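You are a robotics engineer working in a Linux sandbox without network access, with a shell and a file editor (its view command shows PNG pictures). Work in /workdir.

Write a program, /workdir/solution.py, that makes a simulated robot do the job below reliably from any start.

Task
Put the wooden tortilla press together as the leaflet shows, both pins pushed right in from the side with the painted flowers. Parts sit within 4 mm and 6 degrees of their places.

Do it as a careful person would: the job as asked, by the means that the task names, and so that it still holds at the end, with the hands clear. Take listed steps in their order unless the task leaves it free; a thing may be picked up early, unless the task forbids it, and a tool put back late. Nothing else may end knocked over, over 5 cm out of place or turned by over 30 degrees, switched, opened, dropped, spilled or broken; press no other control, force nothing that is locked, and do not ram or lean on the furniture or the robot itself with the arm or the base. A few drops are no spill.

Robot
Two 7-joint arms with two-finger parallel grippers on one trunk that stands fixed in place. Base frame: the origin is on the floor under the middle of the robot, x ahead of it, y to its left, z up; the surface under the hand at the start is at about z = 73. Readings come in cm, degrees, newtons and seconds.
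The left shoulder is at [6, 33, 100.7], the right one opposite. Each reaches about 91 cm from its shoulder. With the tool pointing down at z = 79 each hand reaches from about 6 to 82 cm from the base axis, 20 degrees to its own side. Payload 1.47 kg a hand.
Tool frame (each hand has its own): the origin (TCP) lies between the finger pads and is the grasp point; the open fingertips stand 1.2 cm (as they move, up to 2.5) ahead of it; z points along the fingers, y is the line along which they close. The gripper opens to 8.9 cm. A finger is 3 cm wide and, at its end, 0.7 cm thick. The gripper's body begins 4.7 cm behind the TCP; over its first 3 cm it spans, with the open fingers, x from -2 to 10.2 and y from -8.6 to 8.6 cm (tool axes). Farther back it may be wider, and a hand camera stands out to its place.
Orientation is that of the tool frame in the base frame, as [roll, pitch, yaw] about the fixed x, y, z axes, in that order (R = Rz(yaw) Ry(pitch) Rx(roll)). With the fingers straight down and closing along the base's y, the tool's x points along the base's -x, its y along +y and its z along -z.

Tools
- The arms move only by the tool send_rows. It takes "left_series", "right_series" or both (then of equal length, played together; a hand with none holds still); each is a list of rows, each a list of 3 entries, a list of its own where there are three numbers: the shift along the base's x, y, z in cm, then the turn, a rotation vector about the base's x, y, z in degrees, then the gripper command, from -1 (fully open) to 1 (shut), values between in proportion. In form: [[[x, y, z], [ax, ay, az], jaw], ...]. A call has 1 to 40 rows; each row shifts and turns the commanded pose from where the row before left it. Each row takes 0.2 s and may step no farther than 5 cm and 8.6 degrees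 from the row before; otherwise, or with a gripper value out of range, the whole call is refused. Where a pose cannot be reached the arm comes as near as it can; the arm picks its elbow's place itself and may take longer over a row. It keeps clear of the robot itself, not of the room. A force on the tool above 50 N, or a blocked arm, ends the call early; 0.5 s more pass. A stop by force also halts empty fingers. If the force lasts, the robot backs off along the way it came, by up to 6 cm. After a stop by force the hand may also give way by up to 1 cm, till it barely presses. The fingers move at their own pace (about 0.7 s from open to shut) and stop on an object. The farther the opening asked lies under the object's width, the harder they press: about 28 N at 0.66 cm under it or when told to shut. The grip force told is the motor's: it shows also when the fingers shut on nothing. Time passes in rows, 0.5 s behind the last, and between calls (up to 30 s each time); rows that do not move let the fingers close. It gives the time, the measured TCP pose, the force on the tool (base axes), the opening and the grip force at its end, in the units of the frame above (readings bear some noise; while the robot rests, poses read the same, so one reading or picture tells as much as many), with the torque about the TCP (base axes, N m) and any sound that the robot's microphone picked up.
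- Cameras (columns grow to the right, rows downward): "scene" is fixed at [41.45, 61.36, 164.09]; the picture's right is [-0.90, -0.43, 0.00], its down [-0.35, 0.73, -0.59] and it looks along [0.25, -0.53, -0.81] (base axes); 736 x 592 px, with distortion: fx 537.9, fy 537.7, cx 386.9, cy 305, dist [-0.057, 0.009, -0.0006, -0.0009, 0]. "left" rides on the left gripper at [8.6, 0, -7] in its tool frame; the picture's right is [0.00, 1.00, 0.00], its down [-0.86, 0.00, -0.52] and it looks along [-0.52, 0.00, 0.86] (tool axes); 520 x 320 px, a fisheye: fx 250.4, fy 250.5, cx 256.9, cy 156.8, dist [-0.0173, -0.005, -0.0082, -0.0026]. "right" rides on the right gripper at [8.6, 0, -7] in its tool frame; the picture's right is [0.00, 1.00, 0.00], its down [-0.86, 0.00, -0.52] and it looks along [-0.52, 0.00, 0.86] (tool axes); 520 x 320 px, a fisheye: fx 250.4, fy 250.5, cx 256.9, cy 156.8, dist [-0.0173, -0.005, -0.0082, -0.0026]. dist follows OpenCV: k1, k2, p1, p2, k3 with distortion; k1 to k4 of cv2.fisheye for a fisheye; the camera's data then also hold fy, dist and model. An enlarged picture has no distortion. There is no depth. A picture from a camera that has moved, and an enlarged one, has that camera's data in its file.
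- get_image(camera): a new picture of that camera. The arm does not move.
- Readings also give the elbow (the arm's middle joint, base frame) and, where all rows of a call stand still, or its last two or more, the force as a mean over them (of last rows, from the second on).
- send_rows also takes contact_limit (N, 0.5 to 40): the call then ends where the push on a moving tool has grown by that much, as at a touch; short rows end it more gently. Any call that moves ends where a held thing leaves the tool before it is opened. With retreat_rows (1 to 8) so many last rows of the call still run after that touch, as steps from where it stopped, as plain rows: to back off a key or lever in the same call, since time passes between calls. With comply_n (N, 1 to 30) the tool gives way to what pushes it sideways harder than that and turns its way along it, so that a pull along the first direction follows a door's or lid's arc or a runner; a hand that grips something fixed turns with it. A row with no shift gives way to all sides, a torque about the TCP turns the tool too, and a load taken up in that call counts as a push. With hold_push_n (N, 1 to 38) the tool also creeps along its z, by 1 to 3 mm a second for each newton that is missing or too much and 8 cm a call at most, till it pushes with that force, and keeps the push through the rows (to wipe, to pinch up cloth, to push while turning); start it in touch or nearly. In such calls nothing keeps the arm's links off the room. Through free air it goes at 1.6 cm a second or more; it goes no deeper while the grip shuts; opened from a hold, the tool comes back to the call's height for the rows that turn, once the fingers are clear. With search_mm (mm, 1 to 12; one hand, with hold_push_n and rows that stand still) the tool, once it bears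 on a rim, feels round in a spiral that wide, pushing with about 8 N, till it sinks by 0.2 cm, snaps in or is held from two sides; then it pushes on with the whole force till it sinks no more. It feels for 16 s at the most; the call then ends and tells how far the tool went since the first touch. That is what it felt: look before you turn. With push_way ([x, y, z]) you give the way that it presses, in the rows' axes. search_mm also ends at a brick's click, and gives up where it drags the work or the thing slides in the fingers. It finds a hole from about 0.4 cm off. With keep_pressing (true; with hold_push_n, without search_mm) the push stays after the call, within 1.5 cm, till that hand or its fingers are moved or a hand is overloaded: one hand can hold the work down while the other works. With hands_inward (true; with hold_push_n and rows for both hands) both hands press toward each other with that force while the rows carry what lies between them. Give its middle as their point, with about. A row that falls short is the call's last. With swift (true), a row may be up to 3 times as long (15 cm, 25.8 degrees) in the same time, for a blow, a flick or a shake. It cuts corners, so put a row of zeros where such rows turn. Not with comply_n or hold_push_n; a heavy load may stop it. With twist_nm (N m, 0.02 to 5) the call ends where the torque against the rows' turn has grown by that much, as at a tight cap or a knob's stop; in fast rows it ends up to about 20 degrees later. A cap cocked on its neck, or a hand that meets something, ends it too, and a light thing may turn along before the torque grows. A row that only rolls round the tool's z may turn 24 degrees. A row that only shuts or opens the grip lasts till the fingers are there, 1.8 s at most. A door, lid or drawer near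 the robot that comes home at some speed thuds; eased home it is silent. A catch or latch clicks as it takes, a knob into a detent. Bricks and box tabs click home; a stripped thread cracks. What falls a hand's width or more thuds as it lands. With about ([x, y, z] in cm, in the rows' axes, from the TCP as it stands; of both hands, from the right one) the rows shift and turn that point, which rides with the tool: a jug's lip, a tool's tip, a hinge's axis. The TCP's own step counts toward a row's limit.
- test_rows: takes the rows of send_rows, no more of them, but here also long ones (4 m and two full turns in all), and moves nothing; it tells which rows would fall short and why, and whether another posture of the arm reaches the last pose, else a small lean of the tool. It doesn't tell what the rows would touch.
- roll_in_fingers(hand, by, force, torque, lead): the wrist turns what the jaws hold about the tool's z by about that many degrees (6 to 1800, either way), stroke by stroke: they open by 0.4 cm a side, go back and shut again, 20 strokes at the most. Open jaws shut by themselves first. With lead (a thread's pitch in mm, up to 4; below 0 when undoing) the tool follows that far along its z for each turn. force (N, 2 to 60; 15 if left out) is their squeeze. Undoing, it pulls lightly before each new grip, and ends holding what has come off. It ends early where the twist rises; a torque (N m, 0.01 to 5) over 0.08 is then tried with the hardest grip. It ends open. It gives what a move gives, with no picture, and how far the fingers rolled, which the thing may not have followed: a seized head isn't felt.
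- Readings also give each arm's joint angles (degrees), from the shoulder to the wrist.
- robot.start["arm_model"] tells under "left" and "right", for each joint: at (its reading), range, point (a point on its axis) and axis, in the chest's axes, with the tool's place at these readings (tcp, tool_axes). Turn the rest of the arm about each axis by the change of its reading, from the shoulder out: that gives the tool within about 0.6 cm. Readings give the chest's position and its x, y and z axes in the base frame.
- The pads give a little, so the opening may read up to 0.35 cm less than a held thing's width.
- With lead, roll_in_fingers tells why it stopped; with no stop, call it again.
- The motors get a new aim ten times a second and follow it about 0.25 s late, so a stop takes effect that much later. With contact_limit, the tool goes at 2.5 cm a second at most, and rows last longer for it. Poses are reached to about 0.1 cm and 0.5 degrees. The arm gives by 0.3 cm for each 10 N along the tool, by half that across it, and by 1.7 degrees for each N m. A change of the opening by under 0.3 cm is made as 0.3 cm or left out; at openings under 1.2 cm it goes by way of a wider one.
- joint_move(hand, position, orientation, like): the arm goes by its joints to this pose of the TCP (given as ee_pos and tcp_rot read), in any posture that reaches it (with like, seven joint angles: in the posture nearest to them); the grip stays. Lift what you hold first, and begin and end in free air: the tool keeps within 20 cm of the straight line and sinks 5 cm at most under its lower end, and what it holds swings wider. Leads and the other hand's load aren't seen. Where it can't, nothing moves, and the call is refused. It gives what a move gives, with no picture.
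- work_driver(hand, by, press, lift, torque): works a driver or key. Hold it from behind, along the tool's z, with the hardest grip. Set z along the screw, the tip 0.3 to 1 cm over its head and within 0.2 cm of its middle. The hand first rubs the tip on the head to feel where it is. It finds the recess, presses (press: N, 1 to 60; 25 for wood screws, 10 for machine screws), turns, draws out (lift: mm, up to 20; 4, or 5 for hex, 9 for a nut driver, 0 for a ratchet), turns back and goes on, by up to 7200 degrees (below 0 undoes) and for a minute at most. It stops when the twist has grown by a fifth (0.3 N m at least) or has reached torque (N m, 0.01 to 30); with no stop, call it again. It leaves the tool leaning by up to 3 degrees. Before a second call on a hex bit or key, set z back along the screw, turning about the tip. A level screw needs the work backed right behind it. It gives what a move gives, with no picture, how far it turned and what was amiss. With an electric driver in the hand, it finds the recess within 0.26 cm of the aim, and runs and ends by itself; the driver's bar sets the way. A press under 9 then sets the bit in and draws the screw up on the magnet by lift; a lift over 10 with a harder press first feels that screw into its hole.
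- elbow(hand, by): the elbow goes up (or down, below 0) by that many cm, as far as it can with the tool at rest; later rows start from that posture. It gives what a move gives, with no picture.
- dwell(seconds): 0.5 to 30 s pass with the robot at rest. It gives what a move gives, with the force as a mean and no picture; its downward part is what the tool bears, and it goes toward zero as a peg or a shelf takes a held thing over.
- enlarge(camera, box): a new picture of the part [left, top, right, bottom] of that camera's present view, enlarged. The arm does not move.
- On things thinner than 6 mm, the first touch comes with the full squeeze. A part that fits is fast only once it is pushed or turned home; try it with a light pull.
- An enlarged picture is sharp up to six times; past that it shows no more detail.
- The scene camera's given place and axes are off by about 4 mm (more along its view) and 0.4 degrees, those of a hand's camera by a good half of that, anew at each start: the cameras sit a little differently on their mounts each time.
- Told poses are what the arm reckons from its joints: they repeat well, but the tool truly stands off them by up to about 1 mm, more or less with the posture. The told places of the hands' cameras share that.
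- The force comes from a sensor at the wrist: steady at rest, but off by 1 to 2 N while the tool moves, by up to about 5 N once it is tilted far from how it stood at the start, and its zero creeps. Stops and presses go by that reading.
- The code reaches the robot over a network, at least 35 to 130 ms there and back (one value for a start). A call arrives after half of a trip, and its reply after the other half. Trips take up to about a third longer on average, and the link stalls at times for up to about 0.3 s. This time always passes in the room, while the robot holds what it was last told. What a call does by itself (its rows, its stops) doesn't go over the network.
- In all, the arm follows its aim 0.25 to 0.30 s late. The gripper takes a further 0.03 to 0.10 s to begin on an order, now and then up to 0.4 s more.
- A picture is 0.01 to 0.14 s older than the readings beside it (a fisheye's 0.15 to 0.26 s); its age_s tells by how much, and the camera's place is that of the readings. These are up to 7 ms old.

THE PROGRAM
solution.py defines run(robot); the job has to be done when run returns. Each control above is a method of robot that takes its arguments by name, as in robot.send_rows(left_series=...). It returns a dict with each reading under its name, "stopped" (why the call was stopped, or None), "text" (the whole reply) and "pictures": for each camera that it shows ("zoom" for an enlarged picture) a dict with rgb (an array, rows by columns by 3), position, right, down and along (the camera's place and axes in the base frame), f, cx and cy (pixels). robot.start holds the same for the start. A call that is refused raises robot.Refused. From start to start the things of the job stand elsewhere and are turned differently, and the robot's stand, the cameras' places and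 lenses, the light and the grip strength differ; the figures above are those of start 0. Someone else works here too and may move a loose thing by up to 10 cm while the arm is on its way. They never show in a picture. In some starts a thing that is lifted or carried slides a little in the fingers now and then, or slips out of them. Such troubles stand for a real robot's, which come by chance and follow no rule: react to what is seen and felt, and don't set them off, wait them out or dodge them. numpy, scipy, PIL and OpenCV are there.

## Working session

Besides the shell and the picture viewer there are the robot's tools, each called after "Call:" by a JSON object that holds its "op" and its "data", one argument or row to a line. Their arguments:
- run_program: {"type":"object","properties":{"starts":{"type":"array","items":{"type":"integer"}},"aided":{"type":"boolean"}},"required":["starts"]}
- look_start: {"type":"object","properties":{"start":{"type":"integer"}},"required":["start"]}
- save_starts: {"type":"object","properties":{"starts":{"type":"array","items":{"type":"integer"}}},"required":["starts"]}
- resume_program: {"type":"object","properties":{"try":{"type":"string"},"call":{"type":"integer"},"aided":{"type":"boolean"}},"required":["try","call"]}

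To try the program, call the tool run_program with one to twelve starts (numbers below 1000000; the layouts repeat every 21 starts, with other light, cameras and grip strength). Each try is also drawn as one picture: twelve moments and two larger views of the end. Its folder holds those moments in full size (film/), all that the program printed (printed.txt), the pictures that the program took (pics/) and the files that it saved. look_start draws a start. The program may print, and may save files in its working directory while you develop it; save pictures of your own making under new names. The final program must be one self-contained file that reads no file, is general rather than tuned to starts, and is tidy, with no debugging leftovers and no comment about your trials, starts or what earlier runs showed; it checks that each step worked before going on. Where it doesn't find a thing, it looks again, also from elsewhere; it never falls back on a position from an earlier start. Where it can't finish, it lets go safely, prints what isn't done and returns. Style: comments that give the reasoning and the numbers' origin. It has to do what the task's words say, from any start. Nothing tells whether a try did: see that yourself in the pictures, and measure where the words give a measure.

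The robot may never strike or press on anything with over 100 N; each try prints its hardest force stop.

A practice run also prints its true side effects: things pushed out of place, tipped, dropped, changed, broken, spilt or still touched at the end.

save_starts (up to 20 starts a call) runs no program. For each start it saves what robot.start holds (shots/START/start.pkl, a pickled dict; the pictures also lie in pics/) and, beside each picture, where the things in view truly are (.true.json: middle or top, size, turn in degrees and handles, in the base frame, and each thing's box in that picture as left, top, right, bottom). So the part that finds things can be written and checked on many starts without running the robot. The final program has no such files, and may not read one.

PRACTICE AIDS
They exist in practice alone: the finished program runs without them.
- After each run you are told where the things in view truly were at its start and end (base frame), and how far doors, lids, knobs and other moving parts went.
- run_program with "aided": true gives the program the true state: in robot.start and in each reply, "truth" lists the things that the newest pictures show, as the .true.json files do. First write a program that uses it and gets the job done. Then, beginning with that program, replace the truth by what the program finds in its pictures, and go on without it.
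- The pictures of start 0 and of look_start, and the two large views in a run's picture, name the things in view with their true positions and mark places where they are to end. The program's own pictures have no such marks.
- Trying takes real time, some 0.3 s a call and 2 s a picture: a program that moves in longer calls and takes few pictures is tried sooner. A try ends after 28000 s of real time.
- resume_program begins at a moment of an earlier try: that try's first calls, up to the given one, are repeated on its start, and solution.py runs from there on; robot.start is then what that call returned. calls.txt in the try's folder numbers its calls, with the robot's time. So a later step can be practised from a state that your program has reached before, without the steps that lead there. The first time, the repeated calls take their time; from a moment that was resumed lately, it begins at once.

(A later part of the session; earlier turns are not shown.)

```bash
cd /workdir && wc -l dev/src/*.py && cat dev/src/10_geom.py dev/src/20_models.py
```

```text
  220 dev/src/10_geom.py
  118 dev/src/20_models.py
  267 dev/src/30_vision.py
  212 dev/src/40_robot.py
  184 dev/src/45_parts.py
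  101 dev/src/50_find.py
  276 dev/src/60_bench.py
  202 dev/src/65_plan.py
  326 dev/src/70_job.py
 1906 total
import copy
import functools
import itertools

import cv2
import numpy as np
from scipy.spatial import ConvexHull
from scipy.spatial.transform import Rotation

# --------------------------------------------------------------------------
# Poses: 4 x 4 matrices, cm and degrees
# --------------------------------------------------------------------------

X, Y, Z = np.eye(3)
SAME = np.eye(4)


def pose(at=(0, 0, 0), turn=(0, 0, 0)):
    """A pose from a position and a rotation vector or matrix."""
    T = SAME.copy()
    turn = np.asarray(turn, float)
    T[:3, :3] = turn if turn.ndim == 2 else cv2.Rodrigues(np.radians(turn))[0]
    T[:3, 3] = at
    return T


def turned(axis, angle):
    return pose(turn=np.asarray(axis) * angle)


def shifted(T, by):
    return pose(by) @ T


def inv(T):
    return pose(-T[:3, :3].T @ T[:3, 3], T[:3, :3].T)


def apply(T, points):
    return np.asarray(points) @ T[:3, :3].T + T[:3, 3]


def rotvec(T):
    return Rotation.from_matrix(T[:3, :3]).as_rotvec(degrees=True)


def unit(v):
    v = np.asarray(v, float)
    return v / np.maximum(np.linalg.norm(v, axis=-1, keepdims=True), 1e-9)


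def heading(v):
    return np.degrees(np.arctan2(v[1], v[0]))


def wrap(angle):
    return (angle + 180) % 360 - 180


def angle_between(a, b):
    return np.degrees(np.arccos(np.clip(unit(a) @ unit(b), -1, 1)))


def gap(A, B, point=(0, 0, 0)):
    """How far two poses of one thing differ: (cm at its point, degrees)."""
    return np.linalg.norm(apply(A, point) - apply(B, point)), np.linalg.norm(rotvec(inv(A) @ B))


# --------------------------------------------------------------------------
# Shapes: convex pieces (what hides and what collides) and edges (what is seen)
# --------------------------------------------------------------------------

class Shape:
    """Each edge is kept with the normals of its two faces; from these a view
    tells whether it is an outline, a visible crease, or not to be seen."""

    def __init__(self, material=None):
        self.material, self.pieces, self.hulls, self.lines = material, [], [], []

    def solid(self, points):
        hull = ConvexHull(points)
        middle = (hull.min_bound + hull.max_bound) / 2
        self.pieces.append((np.unique(hull.equations.round(5), axis=0), middle,
                            np.linalg.norm(hull.points - middle, axis=1).max()))
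        self.hulls.append(hull)
        return self

    def prism(self, profile, y0, y1, frame=SAME, seen=True):
        """A convex (x, z) profile, listed anticlockwise, drawn out along y."""
        a = np.array([[x, y0, z] for x, z in profile], float)
        b = a + [0, y1 - y0, 0]
        side = unit(np.cross(Y, np.roll(a, -1, 0) - a))
        for i in range(len(a) * seen):
            for p, q, m, n in ((a[i - 1], a[i], side[i - 1], -Y), (b[i - 1], b[i], side[i - 1], Y),
                               (a[i], b[i], side[i - 1], side[i])):
                self.line(p, q, m, n, frame)
        return self.solid(apply(frame, np.vstack([a, b])))

    def box(self, xs, ys, zs, frame=SAME, seen=True):
        return self.prism(rounded(xs, zs), *ys, frame, seen)

    def lathe(self, profile, frame=SAME, sides=32):
        """A (y, radius) profile turned about y."""
        angles = np.arange(sides) * 2 * np.pi / sides
        spokes = np.c_[np.cos(angles), 0 * angles, np.sin(angles)]
        rings = [y * Y + r * spokes for y, r in profile]
        faces = [np.tile(-Y, (sides, 1))]
        for a, b in zip(rings, rings[1:]):
            faces.append(unit(np.cross(b - a, np.roll(a + b, -1, 0) - a - b)))
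        faces.append(np.tile(Y, (sides, 1)))
        for k, ring in enumerate(rings):
            for i in range(sides):
                self.line(ring[i - 1], ring[i], faces[k][i - 1], faces[k + 1][i - 1], frame)
                if k:
                    self.line(rings[k - 1][i], ring[i], faces[k][i - 1], faces[k][i], frame)
        return self.solid(apply(frame, np.vstack([ring[::4] for ring in rings])))

    def rim(self, points, normal):
        """The rim of a hole in a face; it shows as long as the face does."""
        for p, q in zip(points, np.roll(points, -1, 0)):
            self.line(p, q, normal, 0 * normal)
        return self

    def bore(self, radius, half_length):
        """The rims of a hole along y through the origin."""
        angles = np.arange(20) * np.pi / 10
        for side in (-1, 1):
            self.rim(np.c_[radius * np.cos(angles), 0 * angles + side * half_length,
                           radius * np.sin(angles)], side * Y)
        return self

    def line(self, p, q, m, n, frame=SAME):
        self.lines.append([apply(frame, p), apply(frame, q), frame[:3, :3] @ m, frame[:3, :3] @ n])

    def done(self, spacing=0.25, shaded=False):
        """Spreads sample points along the edges. Each has a slack: by how much (cm) it
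        may seem out of place. A shadow widens the foot of a broad, dark thing."""
        self.corners = np.vstack([hull.points for hull in self.hulls])
        self.middle = (self.corners.min(0) + self.corners.max(0)) / 2
        self.radius = np.linalg.norm(self.corners - self.middle, axis=1).max()
        lines = np.array(self.lines).reshape(-1, 4, 3)
        length = np.linalg.norm(lines[:, 1] - lines[:, 0], axis=1)
        count = np.ceil(length / spacing).astype(int)
        index = np.repeat(np.arange(len(lines)), count)
        share = np.concatenate([(np.arange(n) + 0.5) / n for n in count] + [[]])
        p, q, self.face_a, self.face_b = lines[index].transpose(1, 0, 2)
        self.points = p + (q - p) * share[:, None]
        self.tangent = unit(q - p)
        self.step = (length / np.maximum(count, 1))[index]
        self.materials = np.full(len(self.points), self.material)
        self.slack = np.where(shaded * (self.points[:, 2] < self.corners[:, 2].min() + 0.01), 0.2, 0.02)
        return self

    def skin(self):
        """Points on the pieces' faces, about 0.6 cm apart, for collision checks."""
        points = []
        for hull in self.hulls:
            for a, b, c in hull.points[hull.simplices]:
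                n = int(max(np.linalg.norm([a - b, b - c, c - a], axis=1)) / 0.4) + 1
                i, j = np.triu_indices(n + 1)
                points.append(a + np.outer(i / n, b - a) + np.outer(1 - j / n, c - a))
        points = np.vstack([self.corners] + points)
        return points[np.unique(np.round(points / 0.6), axis=0, return_index=True)[1]]

    def template(self):
        """Points inside the shape, and points just round it."""
        points = np.random.default_rng(0).uniform(self.corners.min(0) - 1.5, self.corners.max(0) + 1.5, (6000, 3))
        distance = self.distances(points)
        return points[distance < -0.3][:150], points[(distance > 0.5) & (distance < 1.4)][:200]

    def hides(self, eye, points, margin=0.0):
        """Which sight lines from the eye to the points run through the shape."""
        hidden = np.zeros(len(points), bool)
        sight = points - eye
        far = np.maximum(np.einsum("ij,ij->i", sight, sight), 1e-9)

        def passing(middle, radius):
            toward = sight @ (middle - eye)
            along = (toward / far).clip(0, 1)
            miss = along * (along * far - 2 * toward) + (middle - eye) @ (middle - eye)
            return (miss < (radius + 2 * abs(margin)) ** 2).nonzero()[0]

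        for planes, middle, radius in self.pieces if len(passing(self.middle, self.radius)) else ():
            near = passing(middle, radius)
            if len(near):
                height = planes[:, :3] @ eye + planes[:, 3] - margin
                rate = planes[:, :3] @ sight[near].T
                rate[np.abs(rate) < 1e-9] = 1e-9
                cut = -height[:, None] / rate
                hidden[near] |= np.where(rate < 0, cut, 0).max(0, initial=0) < np.where(rate > 0, cut, 1).min(0, initial=1)
        return hidden

    def distances(self, points, enough=3.0):
        """The points' distances from the shape (below 0 inside), never overstated."""
        least = np.full(len(points), float(enough))
        for planes, middle, radius in self.pieces:
            near = (np.einsum("ij,ij->i", points - middle, points - middle) < (radius + enough) ** 2).nonzero()[0]
            least[near] = np.minimum(least[near], (planes[:, :3] @ points[near].T + planes[:, 3:]).max(0))
        return least


def rounded(xs, zs, radii=(0, 0, 0, 0)):
    """A rectangle's profile; the corners' radii run anticlockwise from low x, low z."""
    profile = []
    for k, (i, j) in enumerate(((0, 0), (1, 0), (1, 1), (0, 1))):
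        r = radii[k]
        x, z = xs[i] + r * (1 - 2 * i), zs[j] + r * (1 - 2 * j)
        for a in np.radians(180 + 90 * k + np.linspace(0, 90, 6 if r else 1)):
            profile.append((x + r * np.cos(a), z + r * np.sin(a)))
    return profile


def clearances(shape, T, bodies):
    """The shape's distance from each of the bodies, as far as it's under 2.5 cm."""
    middle = apply(T, shape.middle)
    return [body.distances(apply(inv(U) @ T, shape.skin), 2.5).min()
            if body.distances(apply(inv(U), [middle]), shape.radius + 3)[0] < shape.radius + 2.5 else 2.5
            for body, U in bodies]


# --------------------------------------------------------------------------
# The kit. Press frame: origin in the middle of the base's top, x from the
# short posts to the tall ones, y away from the flowers (the way the pins go
# in), z up. A part's origin is the middle of its hole, a pin's is under its
# head, so that in the finished press all frames are parallel. The sizes are
# the product's own, measured in close-up pictures.
# --------------------------------------------------------------------------

PALE, DARK, RED, MIRROR, STEEL, WHITE, BLACK = range(7)
HINGE_X, POST_Y = 11.3, 2.5          # the mortises' middles
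MORTISE_DEPTH = 2.5
PLATE_HINGE_Z, LEVER_HINGE_Z = 3.4, 6.1
POST_FACE_Y = POST_Y + 0.9           # a pin's head ends against this face
POST_TOP = 1.6                       # above the hole
SHAFT_LENGTH = 7.82
BOARD_Z, TABLE_Z = -3.4, -4.3


def make_post(length):
    # The edges are eased, so that the post looks 0.2 mm smaller on each side
    # than its 3 x 1.8 cm, and the last 2.2 mm of the foot are chamfered.
    foot = POST_TOP - length
    post = Shape(PALE).prism(rounded((-1.478, 1.478), (foot + 0.22, POST_TOP), (0, 0, 0.66, 0.66)),
                             -0.88, 0.88)
    post.box((-1.3, 1.3), (-0.7, 0.7), (foot, foot + 0.3), seen=False)
    return post.bore(0.54, 0.88).done()


def make_base():
    base = Shape(DARK).box((-14.5, 14.5), (-8.6, 8.6), (BOARD_Z, 0))
    rim = np.array([[-1, -1, 0], [1, -1, 0], [1, 1, 0], [-1, 1, 0]]) * [1.543, 0.962, 0]
    for x in (-HINGE_X, HINGE_X):
        for y in (-POST_Y, POST_Y):
            base.rim(rim + [x, y, 0], Z)
    return base.done(shaded=True)


def make_fittings():
    """The cleats and the pins' rests on the board."""
    fittings = Shape(PALE)
    for x in (20.15, 26.25):
        for y in (0.7, 3.3, 8.2, 10.8):
            fittings.box((x - 1.25, x + 1.25), (y - 0.3, y + 0.3), (BOARD_Z, BOARD_Z + 0.8), seen=False)
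    for x in (20.1, 27.1):
        for y in (-13.3, -8.5):
            fittings.box((x - 1.2, x + 1.2), (y - 0.42, y + 0.42), (BOARD_Z, BOARD_Z + 1.7), seen=False)
    return fittings.done()


BASE = make_base()
FITTINGS = make_fittings()
BOARD = Shape(WHITE).box((-37, 37), (-20, 16), (TABLE_Z, BOARD_Z)).done()
TABLE = Shape().box((-60, 60), (-45, 37), (TABLE_Z - 4, TABLE_Z), seen=False).done()
LEAFLET = Shape().box((-21.2, 21.2), (0, 12), (0, 29.9), seen=False).done()      # with its stand
LEAFLET_PLACE = pose((0, 17.3, TABLE_Z), -X * 25)
SHORT_POST, TALL_POST = make_post(7.5), make_post(10.2)
PLATE = (Shape(DARK).box((3.12, 19.42), (-8.16, 8.16), (-3.4, -1.4))
         .prism(rounded((-1.5, 19.2), (-1.4, 1.4), (0.7, 0, 0.7, 0.7)), -1.487, 1.487)
         .bore(0.56, 1.487).done(shaded=True))
LEVER = (Shape(PALE).prism(rounded((-18.3, 1.39), (-1.29, 1.29), (0, 0.7, 0.7, 0)), -1.49, 1.49)
         .lathe([(18.3, 1.23), (19.6, 0.96), (22.3, 1.12), (25.8, 1.24), (27.7, 1.2), (28.25, 0.98)],
                turned(Z, 90))
         .bore(0.56, 1.49).done())
HEAD_PROFILE = [(-2.0, 0.9), (-1.92, 1.06), (-1.73, 1.165), (-0.75, 1.165), (-0.15, 1.12), (0, 0.95)]
PIN_HEAD = Shape(RED).lathe(HEAD_PROFILE).done()
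PIN = (Shape(RED).lathe(HEAD_PROFILE)
       .lathe([(0, 0.5), (SHAFT_LENGTH - 0.52, 0.5), (SHAFT_LENGTH, 0.17)]).done())
# The shaft's sides mirror the room; its tip, as the hand sees it, is plain grey.
PIN.materials[PIN.points[:, 1] > 0.01] = MIRROR
PIN.materials[PIN.points[:, 1] > SHAFT_LENGTH - 0.53] = STEEL


# --------------------------------------------------------------------------
# The hand, in its tool frame
# --------------------------------------------------------------------------

FULL_OPENING = 8.89


def fingertip(opening):
    """How far the tips stand ahead of the TCP. Each finger swings on a 5.5 cm
    link, which takes it from 1.2 cm when open to 2.5 cm when nearly shut."""
    return np.sqrt(5.5 ** 2 - (opening / 2 - 0.9) ** 2) - 3.0


def pad_edges(opening):
    """The two edges of each pad that the hand's own camera sees against the room.
    The pad lies 1 mm inside the finger's sides and 2.6 mm inside its tip."""
    pads, end = Shape(BLACK), fingertip(opening) - 0.26
    for side in (-1, 1):
        y = side * opening / 2
        pads.line((-1.2, y, end), (1.3, y, end), -side * Y, Z)
        pads.line((-1.4, y, end - 0.2), (-1.4, y, end - 3), -side * Y, -X)
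    return pads.box((-1.4, 1.4), (-0.1, 0.1), (end - 3.4, end), seen=False).done()


@functools.lru_cache(maxsize=None)
def hand_shape(opening, with_camera=True):
    hand, tip, pad = Shape(), fingertip(opening), opening / 2

    def both_sides(*slices):
        for side in (-1, 1):
            hand.solid([(x * half_width, side * y, z) for half_width, y, z in slices for x in (-1, 1)])

    both_sides((1.5, pad, tip), (1.5, pad + 0.7, tip), (1.5, pad, tip - 4), (1.5, pad + 0.7, tip - 4))
    both_sides((0.9, pad + 0.3, tip - 1.1), (0.9, pad + 1.35, tip - 1.1), (1.0, pad + 0.3, tip - 5.3),
               (1.0, pad + 1.6, tip - 3.9))
    both_sides((1.6, pad + 0.3, tip - 4.1), (1.6, pad + 1.8, tip - 3.9), (1.6, pad + 3.6, tip - 5.5),
               (1.6, pad + 4.1, tip - 6.6), (1.6, 4.6, -9.5), (1.6, 1.3, -7.5))
    hand.solid([(x * half_width, y * half_span, z) for x in (-1, 1) for y in (-1, 1)
                for half_width, half_span, z in ((2, 3.2, -4.7), (2.4, 5.0, -8), (3.8, 4.6, -11), (3.8, 3.8, -15))])
    if with_camera:
        hand.box((6.8, 10.8), (-1.9, 1.9), (-9.8, -5.2), seen=False)     # the camera,
        hand.box((2.0, 8.0), (-1.0, 1.0), (-10.5, -7.6), seen=False)     # its bracket
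        hand.box((-4.6, 4.6), (-4.6, 4.6), (-30, -15), seen=False)       # and the wrist
    return hand.done()
```

```bash
cd /workdir && cat dev/src/70_job.py
```

```text
# --------------------------------------------------------------------------
# The job
# --------------------------------------------------------------------------

TOUCH = 6.0               # N; well over the 1 to 2 N that the sensor is off in motion
PUSHES = (8, 8, 11, 14)   # N, try by try
GENTLE = 4.5              # N; pushed sideways with 5.5 N or more, the loose base slides away
MOST_MOVES = 50           # eight parts, a few stopovers, and room for mishaps
MOST_SURVEYS = 4          # in a row, before a part counts as gone


class Job:
    def __init__(self, robot):
        self.rig = Rig(robot)
        self.bench = Bench(self.rig)
        self.planner = Planner(self.bench)

    def work(self):
        """Takes the steps in their order. After any trouble it frees the hand and goes on."""
        bench, move, surveys = self.bench, None, 0
        for left in range(MOST_MOVES, -3, -1):
            try:
                if move:
                    self.free_hand(move)
                    move = None
                step = next(iter(bench.open_steps()), None)
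                if left <= 0 or surveys > MOST_SURVEYS or not step:
                    for arm in self.rig.arms:
                        bench.park(arm)
                    if step or self.inspect():
                        return
                elif bench.changed or all(part.kind is not step.kind for part in bench.loose_parts()):
                    surveys += 1
                    bench.survey()
                else:
                    move = self.planner.next_move(step)
                    surveys = 0
                    bench.park(self.rig.other(move.arm))
                    if self.pick(move):
                        self.install(move) if move.step else self.put_down(move, move.to)
                    move = None
            except (Trouble, self.rig.robot.Refused) as trouble:
                print(f"Trying again: {trouble}.")

    def inspect(self):
        """With the hands away, sees from both sides that all is still in its place."""
        bench = self.bench
        outline = np.vstack([apply(part.T, part.shape.corners) for part in bench.parts])
        views = [self.rig.zoom(arm, outline) for arm in self.rig.arms]
        base = loose(BASE, bench.press, (0.4, 0.4, 0.1), (0.1, 0.1, 1.5))
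        fit(views, [base], bench.things(), 0.5, [view.wobble for view in views])
        bench.move_press(base.T)
        bench.confirm(views, bench.parts)
        return not bench.open_steps()

    # ---- taking and leaving

    def pick(self, move):
        """Takes the part, unless a closer look calls for a new plan."""
        bench, arm, part, grasp = self.bench, move.arm, move.part, move.grasp
        bench.travel(arm, shifted(part.T @ grasp.T, HOVER * Z), grasp.width + SLACK)
        views = [self.rig.look(arm.name), self.rig.look("scene")]
        bench.confirm(views, bench.loose_parts())
        if bench.changed:
            raise Trouble("a part has been moved")
        if bench.on_one_floor(part):
            estimate = refit(views[:1], part.shape, part.T, bench.screens(part), (0.3, 0.3, 0.08), (1, 1, 5))
        else:
            length = np.eye(3)[np.ptp(part.shape.corners, axis=0).argmax()]
            rolled = [part.T @ turned(length, roll) for roll in (0, -8, 8, -16, 16)]
            estimate = fits(views + [self.side_view(move)], part.shape, rolled, bench.screens(part), 0.4)[0]
        if estimate.support < SEEN_WELL:
            bench.lose(part)
            raise Trouble(f"the {part.kind.name} isn't where it was")
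        part.T = estimate.T
        bench.settle(part)
        tool = part.T @ grasp.T
        if gap(move.origin @ grasp.T, tool)[0] > 0.6:
            return False
        move.origin = part.T
        arm.go(shifted(tool, (HOVER - 1) * Z))
        if not arm.go(tool, contact_limit=TOUCH):
            arm.fingers(0)
        # Gripped a little askew, a part squares itself only as it comes off the table.
        if not self.holds(move, 0.8):
            arm.failures.append(tool)
            self.let_go(move)
            bench.lose(part)
            raise Trouble(f"the fingers didn't get hold of the {part.kind.name}")
        arm.load, arm.grip = part, inv(grasp.T)
        for step in bench.open_steps():
            if step.kind is part.kind and step.begun(inv(bench.press) @ part.T):
                # It sticks in the press, and comes out the way it went in.
                tool = shifted(tool, (bench.press @ step.goal - part.T)[:3, 3]
                               - (step.stroke + 1) * bench.press[:3, :3] @ step.way)
                if arm.go(tool, 0.5, contact_limit=PUSHES[-1]):
                    self.let_go(move)
                    raise Trouble(f"the {step.text} is stuck")
        arm.go(shifted(tool, (HOVER - 3) * Z))
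        self.see_load(move)
        return True

    def holds(self, move, over=0.25):
        # The pads give by up to 0.35 cm.
        return -0.38 < move.arm.opening - move.grasp.width < over

    def side_view(self, move):
        """The part as the parked hand sees it, with 3 cm of its surroundings."""
        corners = apply(move.part.T, move.part.shape.corners)
        return self.rig.zoom(self.rig.other(move.arm), np.vstack([corners + 3 * axis for axis in (X, -X, Y, -Y, Z, -Z)]))

    def see_load(self, move, views=None):
        """Fits the held part as it was last seen, and if that won't do, as it may have slid."""
        arm, part = move.arm, move.part
        if not self.holds(move):
            raise Trouble(f"the {part.kind.name} has slipped out")
        tool, others, pads = arm.T, self.bench.screens(part), apply(arm.T, 1.2 * Z)
        unsure = []
        if views is None:
            views = [self.rig.look(arm.name), self.side_view(move)]
            unsure = [views[1].wobble]
        droop = unit(tool[:3, 1] * (np.cross(apply(part.T, part.shape.middle) - pads, -Z) @ tool[:3, 1]))

        def fitted(guess, slide, turn):
            # The pads centre and square the part; it can only slide and turn between them.
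            held = Estimate(guess, (slide, 0.12, slide), (0.4, turn, 0.4), apply(inv(guess), pads), tool[:3, :3], part.shape)
            for wobble in unsure:
                wobble.move(-wobble.x)
            fit(views, [held], others, 0.3, unsure)
            return held

        def merit(held):
            # An outline speaks for a pose by as much as it fits better than a false one.
            return (held.support - 0.3) * held.seen

        best = unmoved = fitted(tool @ move.grips[-1], 0.15, 0.7)
        to_beat = merit(unmoved) + 0.07 * unmoved.seen + 0.5
        for angle, slide, start in itertools.product((0, 6, 14, 25), (0, 0.5, 1.0, 1.5, 2.0, 2.5, 3.0, -0.5), move.grips):
            if best.support > 0.85:
                break
            held = fitted(pose(pads - slide * Z, angle * droop) @ pose(-pads) @ tool @ start, 0.3, 3)
            if merit(held) > to_beat:
                best, to_beat = held, merit(held) + 0.01 * held.seen
            if slide < 0 and best.support > 0.7:
                break
        if best.support < SEEN_FAIRLY:
            raise Trouble(f"the {part.kind.name} isn't to be seen in the fingers")
        arm.grip = inv(tool) @ best.T
        if best is not unmoved:
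            move.grips[1:] = [arm.grip]
        return best

    def put_down(self, move, place):
        arm = move.arm
        self.bench.travel(arm, shifted(place @ inv(arm.grip), 3.5 * Z))
        self.see_load(move)
        arm.go(shifted(place @ inv(arm.grip), 2.5 * Z))
        arm.go(shifted(place @ inv(arm.grip), -2 * Z), step=0.25, contact_limit=4)
        if not self.holds(move):
            raise Trouble(f"the {move.part.kind.name} has slipped out")
        self.let_go(move)
        move.part.T = place

    def let_go(self, move, back=0 * Z):
        arm = move.arm
        if arm.load:
            arm.load.T, arm.load = arm.T @ arm.grip, None
        arm.fingers(max(move.grasp.width + SLACK, min(arm.opening + 0.6, FULL_OPENING)))
        clear = shifted(arm.T, back)
        arm.follow(glide(arm.T, clear, 1) + glide(clear, shifted(clear, HOVER * Z), 1.5))

    def free_hand(self, move):
        """Leaves the hand empty after a move that has failed."""
        bench, arm, part = self.bench, move.arm, move.part
        if not arm.load:
            return
        if arm.opening > 0.5:
            try:
                self.see_load(move)
                place = self.planner.place_to_leave(move)
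                if place is not None:
                    return self.put_down(move, place)
            except Trouble:
                pass
        if arm.opening > 0.5:
            # However it hangs, there is room for it where it came from.
            tool = move.origin @ move.grasp.T
            arm.failures.append(tool)
            bench.travel(arm, shifted(tool, HOVER * Z))
            arm.go(tool, contact_limit=4)
            self.let_go(move)
        arm.load = None
        bench.lose(part)

    # ---- putting into the press

    def measure(self, move):
        """Fits the part and the press in the same close-ups, from above and from the side:
        their distance then owes nothing to how the cameras or the arms really stand.
        Gives the part's estimate and those of the parts at its hinge."""
        bench, rig, arm, part, step = self.bench, self.rig, move.arm, move.part, move.step
        hinge = apply(bench.press @ step.goal, list(itertools.product((-3, 3), (-4, 4), (-step.goal[2, 3], 2))))
        skin = apply(part.T, part.shape.skin)
        near = skin[np.linalg.norm(part.shape.skin, axis=1) < (5 if part.shape.radius > 10 else 10)]
        side = rig.zoom(rig.other(arm), np.vstack([hinge, skin, apply(bench.press, BASE.corners)]))
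        views = [rig.look(arm.name), rig.zoom(arm, np.vstack([hinge, near])),
                 side, rig.zoom(rig.other(arm), np.vstack([hinge, near]))]
        views[-1].wobble = side.wobble
        # The base can slide and turn on the board, but not rise or tip.
        bench.move_press(pose([*bench.press[:2, 3], bench.site[2, 3]], Z * heading(bench.press[:3, 0])))
        base = loose(BASE, bench.press, (0.4, 0.4, 0.12), (0.15, 0.15, 1.5))
        others = {other: Estimate(other.T, 0.05, 0.6, shape=other.shape, carrier=base) for other in bench.hinge(step)}
        fit(views, [base, *others.values()], bench.things(*others), 0.5, [side.wobble])
        if base.support < 0.25:
            bench.changed = True
            raise Trouble("the base has been moved")
        bench.move_press(base.T)
        estimate = self.see_load(move, views) if arm.load else refit(views, part.shape, part.T, bench.screens(part), 0.3, 3)
        fit(views, [estimate, base, *others.values()], bench.things(part, *others), 0.1, [side.wobble])
        bench.move_press(base.T)
        if arm.load:
            arm.grip = inv(arm.T) @ estimate.T
        return estimate, others

    def install(self, move):
        bench, arm, step, part = self.bench, move.arm, move.step, move.part
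        place, play = inv(bench.press) @ move.to, np.zeros(3)

        def way():
            return bench.press[:3, :3] @ step.way

        def tool(back, aside=0 * Z):
            return bench.press @ shifted(place, play + aside - back * step.way) @ inv(arm.grip)

        def line_up():
            for left in (3, 2, 1, 0):
                _, others = self.measure(move)
                if step.kind not in (SHORT, TALL):
                    offsets = [bench.press[:3, :3].T @ (seen.T - other.T)[:3, 3] for other, seen in others.items()]
                    play[:2] = np.mean(offsets, 0)[:2]
                if self.planner.cost_as_held(move, bench.press @ place, step) == np.inf:
                    raise Trouble(f"the {step.text} has shifted too far in the fingers")
                back, entry = tool(step.stroke + 2), tool(step.stroke + 0.6)
                miss = ((entry - arm.T) @ arm.grip @ np.r_[step.tip, 1])[:3]
                if not left or (np.linalg.norm(np.cross(way(), miss)) < 0.06 and gap(arm.T, entry)[0] < 0.3):
                    return
                # Back and forth in one call: the joints then stick the same way as in the push.
                arm.follow(glide(arm.T, back, 1.5, 4) + glide(back, entry, 0.5) + [entry], contact_limit=TOUCH)

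        def left():
            return (tool(0) - arm.T)[:3, 3] @ way()

        def shake_in(back, push):
            # A chamfer locks on a rim by friction; 7 mm of advance in small circles shake it past.
            arm.follow([tool(back - 0.022 * k, apply(turned(step.way, 45 * k), 0.03 * min(k, 32 - k, 4) * X))
                        for k in range(33)], contact_limit=push)

        def feed_pin(push):
            # Only the short shakes are firm, at each of its three holes, so the base can't be shoved far.
            free, load = arm.force, 0
            for _ in range(4):
                arm.go(tool(-0.3), 0.3, contact_limit=GENTLE - load)
                if left() > 0.45:
                    shake_in(left(), push)
                load = max((free - arm.force) @ way(), 0)
                if left() < 0.45 or load > GENTLE - 1.5:
                    return

        bench.travel(arm, shifted(tool(step.stroke + 2), (3 + 2 * step.way[2]) * Z))
        for push in PUSHES:
            line_up()
            if step.kind is PIN_KIND:
                feed_pin(push)
            else:
                if step.kind in (SHORT, TALL):
                    shake_in(step.stroke + 0.2, push)
                arm.go(tool(-0.2), 0.3, contact_limit=push)
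            if not self.holds(move):
                raise Trouble(f"the {step.text} has slipped out")
            if left() < 0.45:
                break
            arm.go(shifted(arm.T, (left() - step.stroke - 1.5) * way()), 0.5)
        else:
            arm.failures.append(tool(0))
            raise Trouble(f"the {step.text} doesn't go in")
        self.let_go(move, -way() * [1, 1, 0])
        part.T = bench.press @ place
        self.check_place(move, place)

    def check_place(self, move, place):
        """Sees that the part sits in its place with the fingers gone, and pushes it home if need be."""
        bench, part, step = self.bench, move.part, move.step
        for pushes_left in (2, 1, 0):
            estimate, _ = self.measure(move)
            if estimate.support < SEEN_FAIRLY:
                bench.lose(part)
                raise Trouble(f"the {step.text} isn't to be seen in its place")
            part.T, goal = estimate.T, bench.press @ place
            if (step.off(inv(bench.press) @ part.T) < 0.6 * ALLOWED).all():
                part.T, part.step = goal, step
                return
            if not pushes_left or step.kind not in (SHORT, TALL, PIN_KIND):
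                raise Trouble(f"the {step.text} doesn't sit in its place")
            self.push_home(move, goal)

    def push_home(self, move, goal):
        """Pushes on the part's end with the fingers shut."""
        arm, part, way = move.arm, move.part, self.bench.press[:3, :3] @ move.step.way
        ready = goal @ move.grasp.T
        while min(clearances(hand_shape(0), ready, [(part.shape, part.T), (part.shape, goal)])) < 0.5:
            ready = shifted(ready, -0.2 * way)
        over = shifted(ready, HOVER * Z)
        arm.follow(glide(arm.T, over, 1.5) + [over] * 3, 0)
        arm.go(ready, contact_limit=TOUCH)
        arm.go(shifted(ready, (gap(part.T, goal)[0] + 1) * way), 0.2, contact_limit=PUSHES[2])
        arm.follow(glide(arm.T, ready, 1) + glide(ready, over, 1.5))
        part.T = goal


def run(robot):
    job = Job(robot)
    job.work()
    undone = [step.text for step in job.bench.open_steps()]
    print("Not done: " + ", ".join(undone) + "." if undone else "The press is together.")
```

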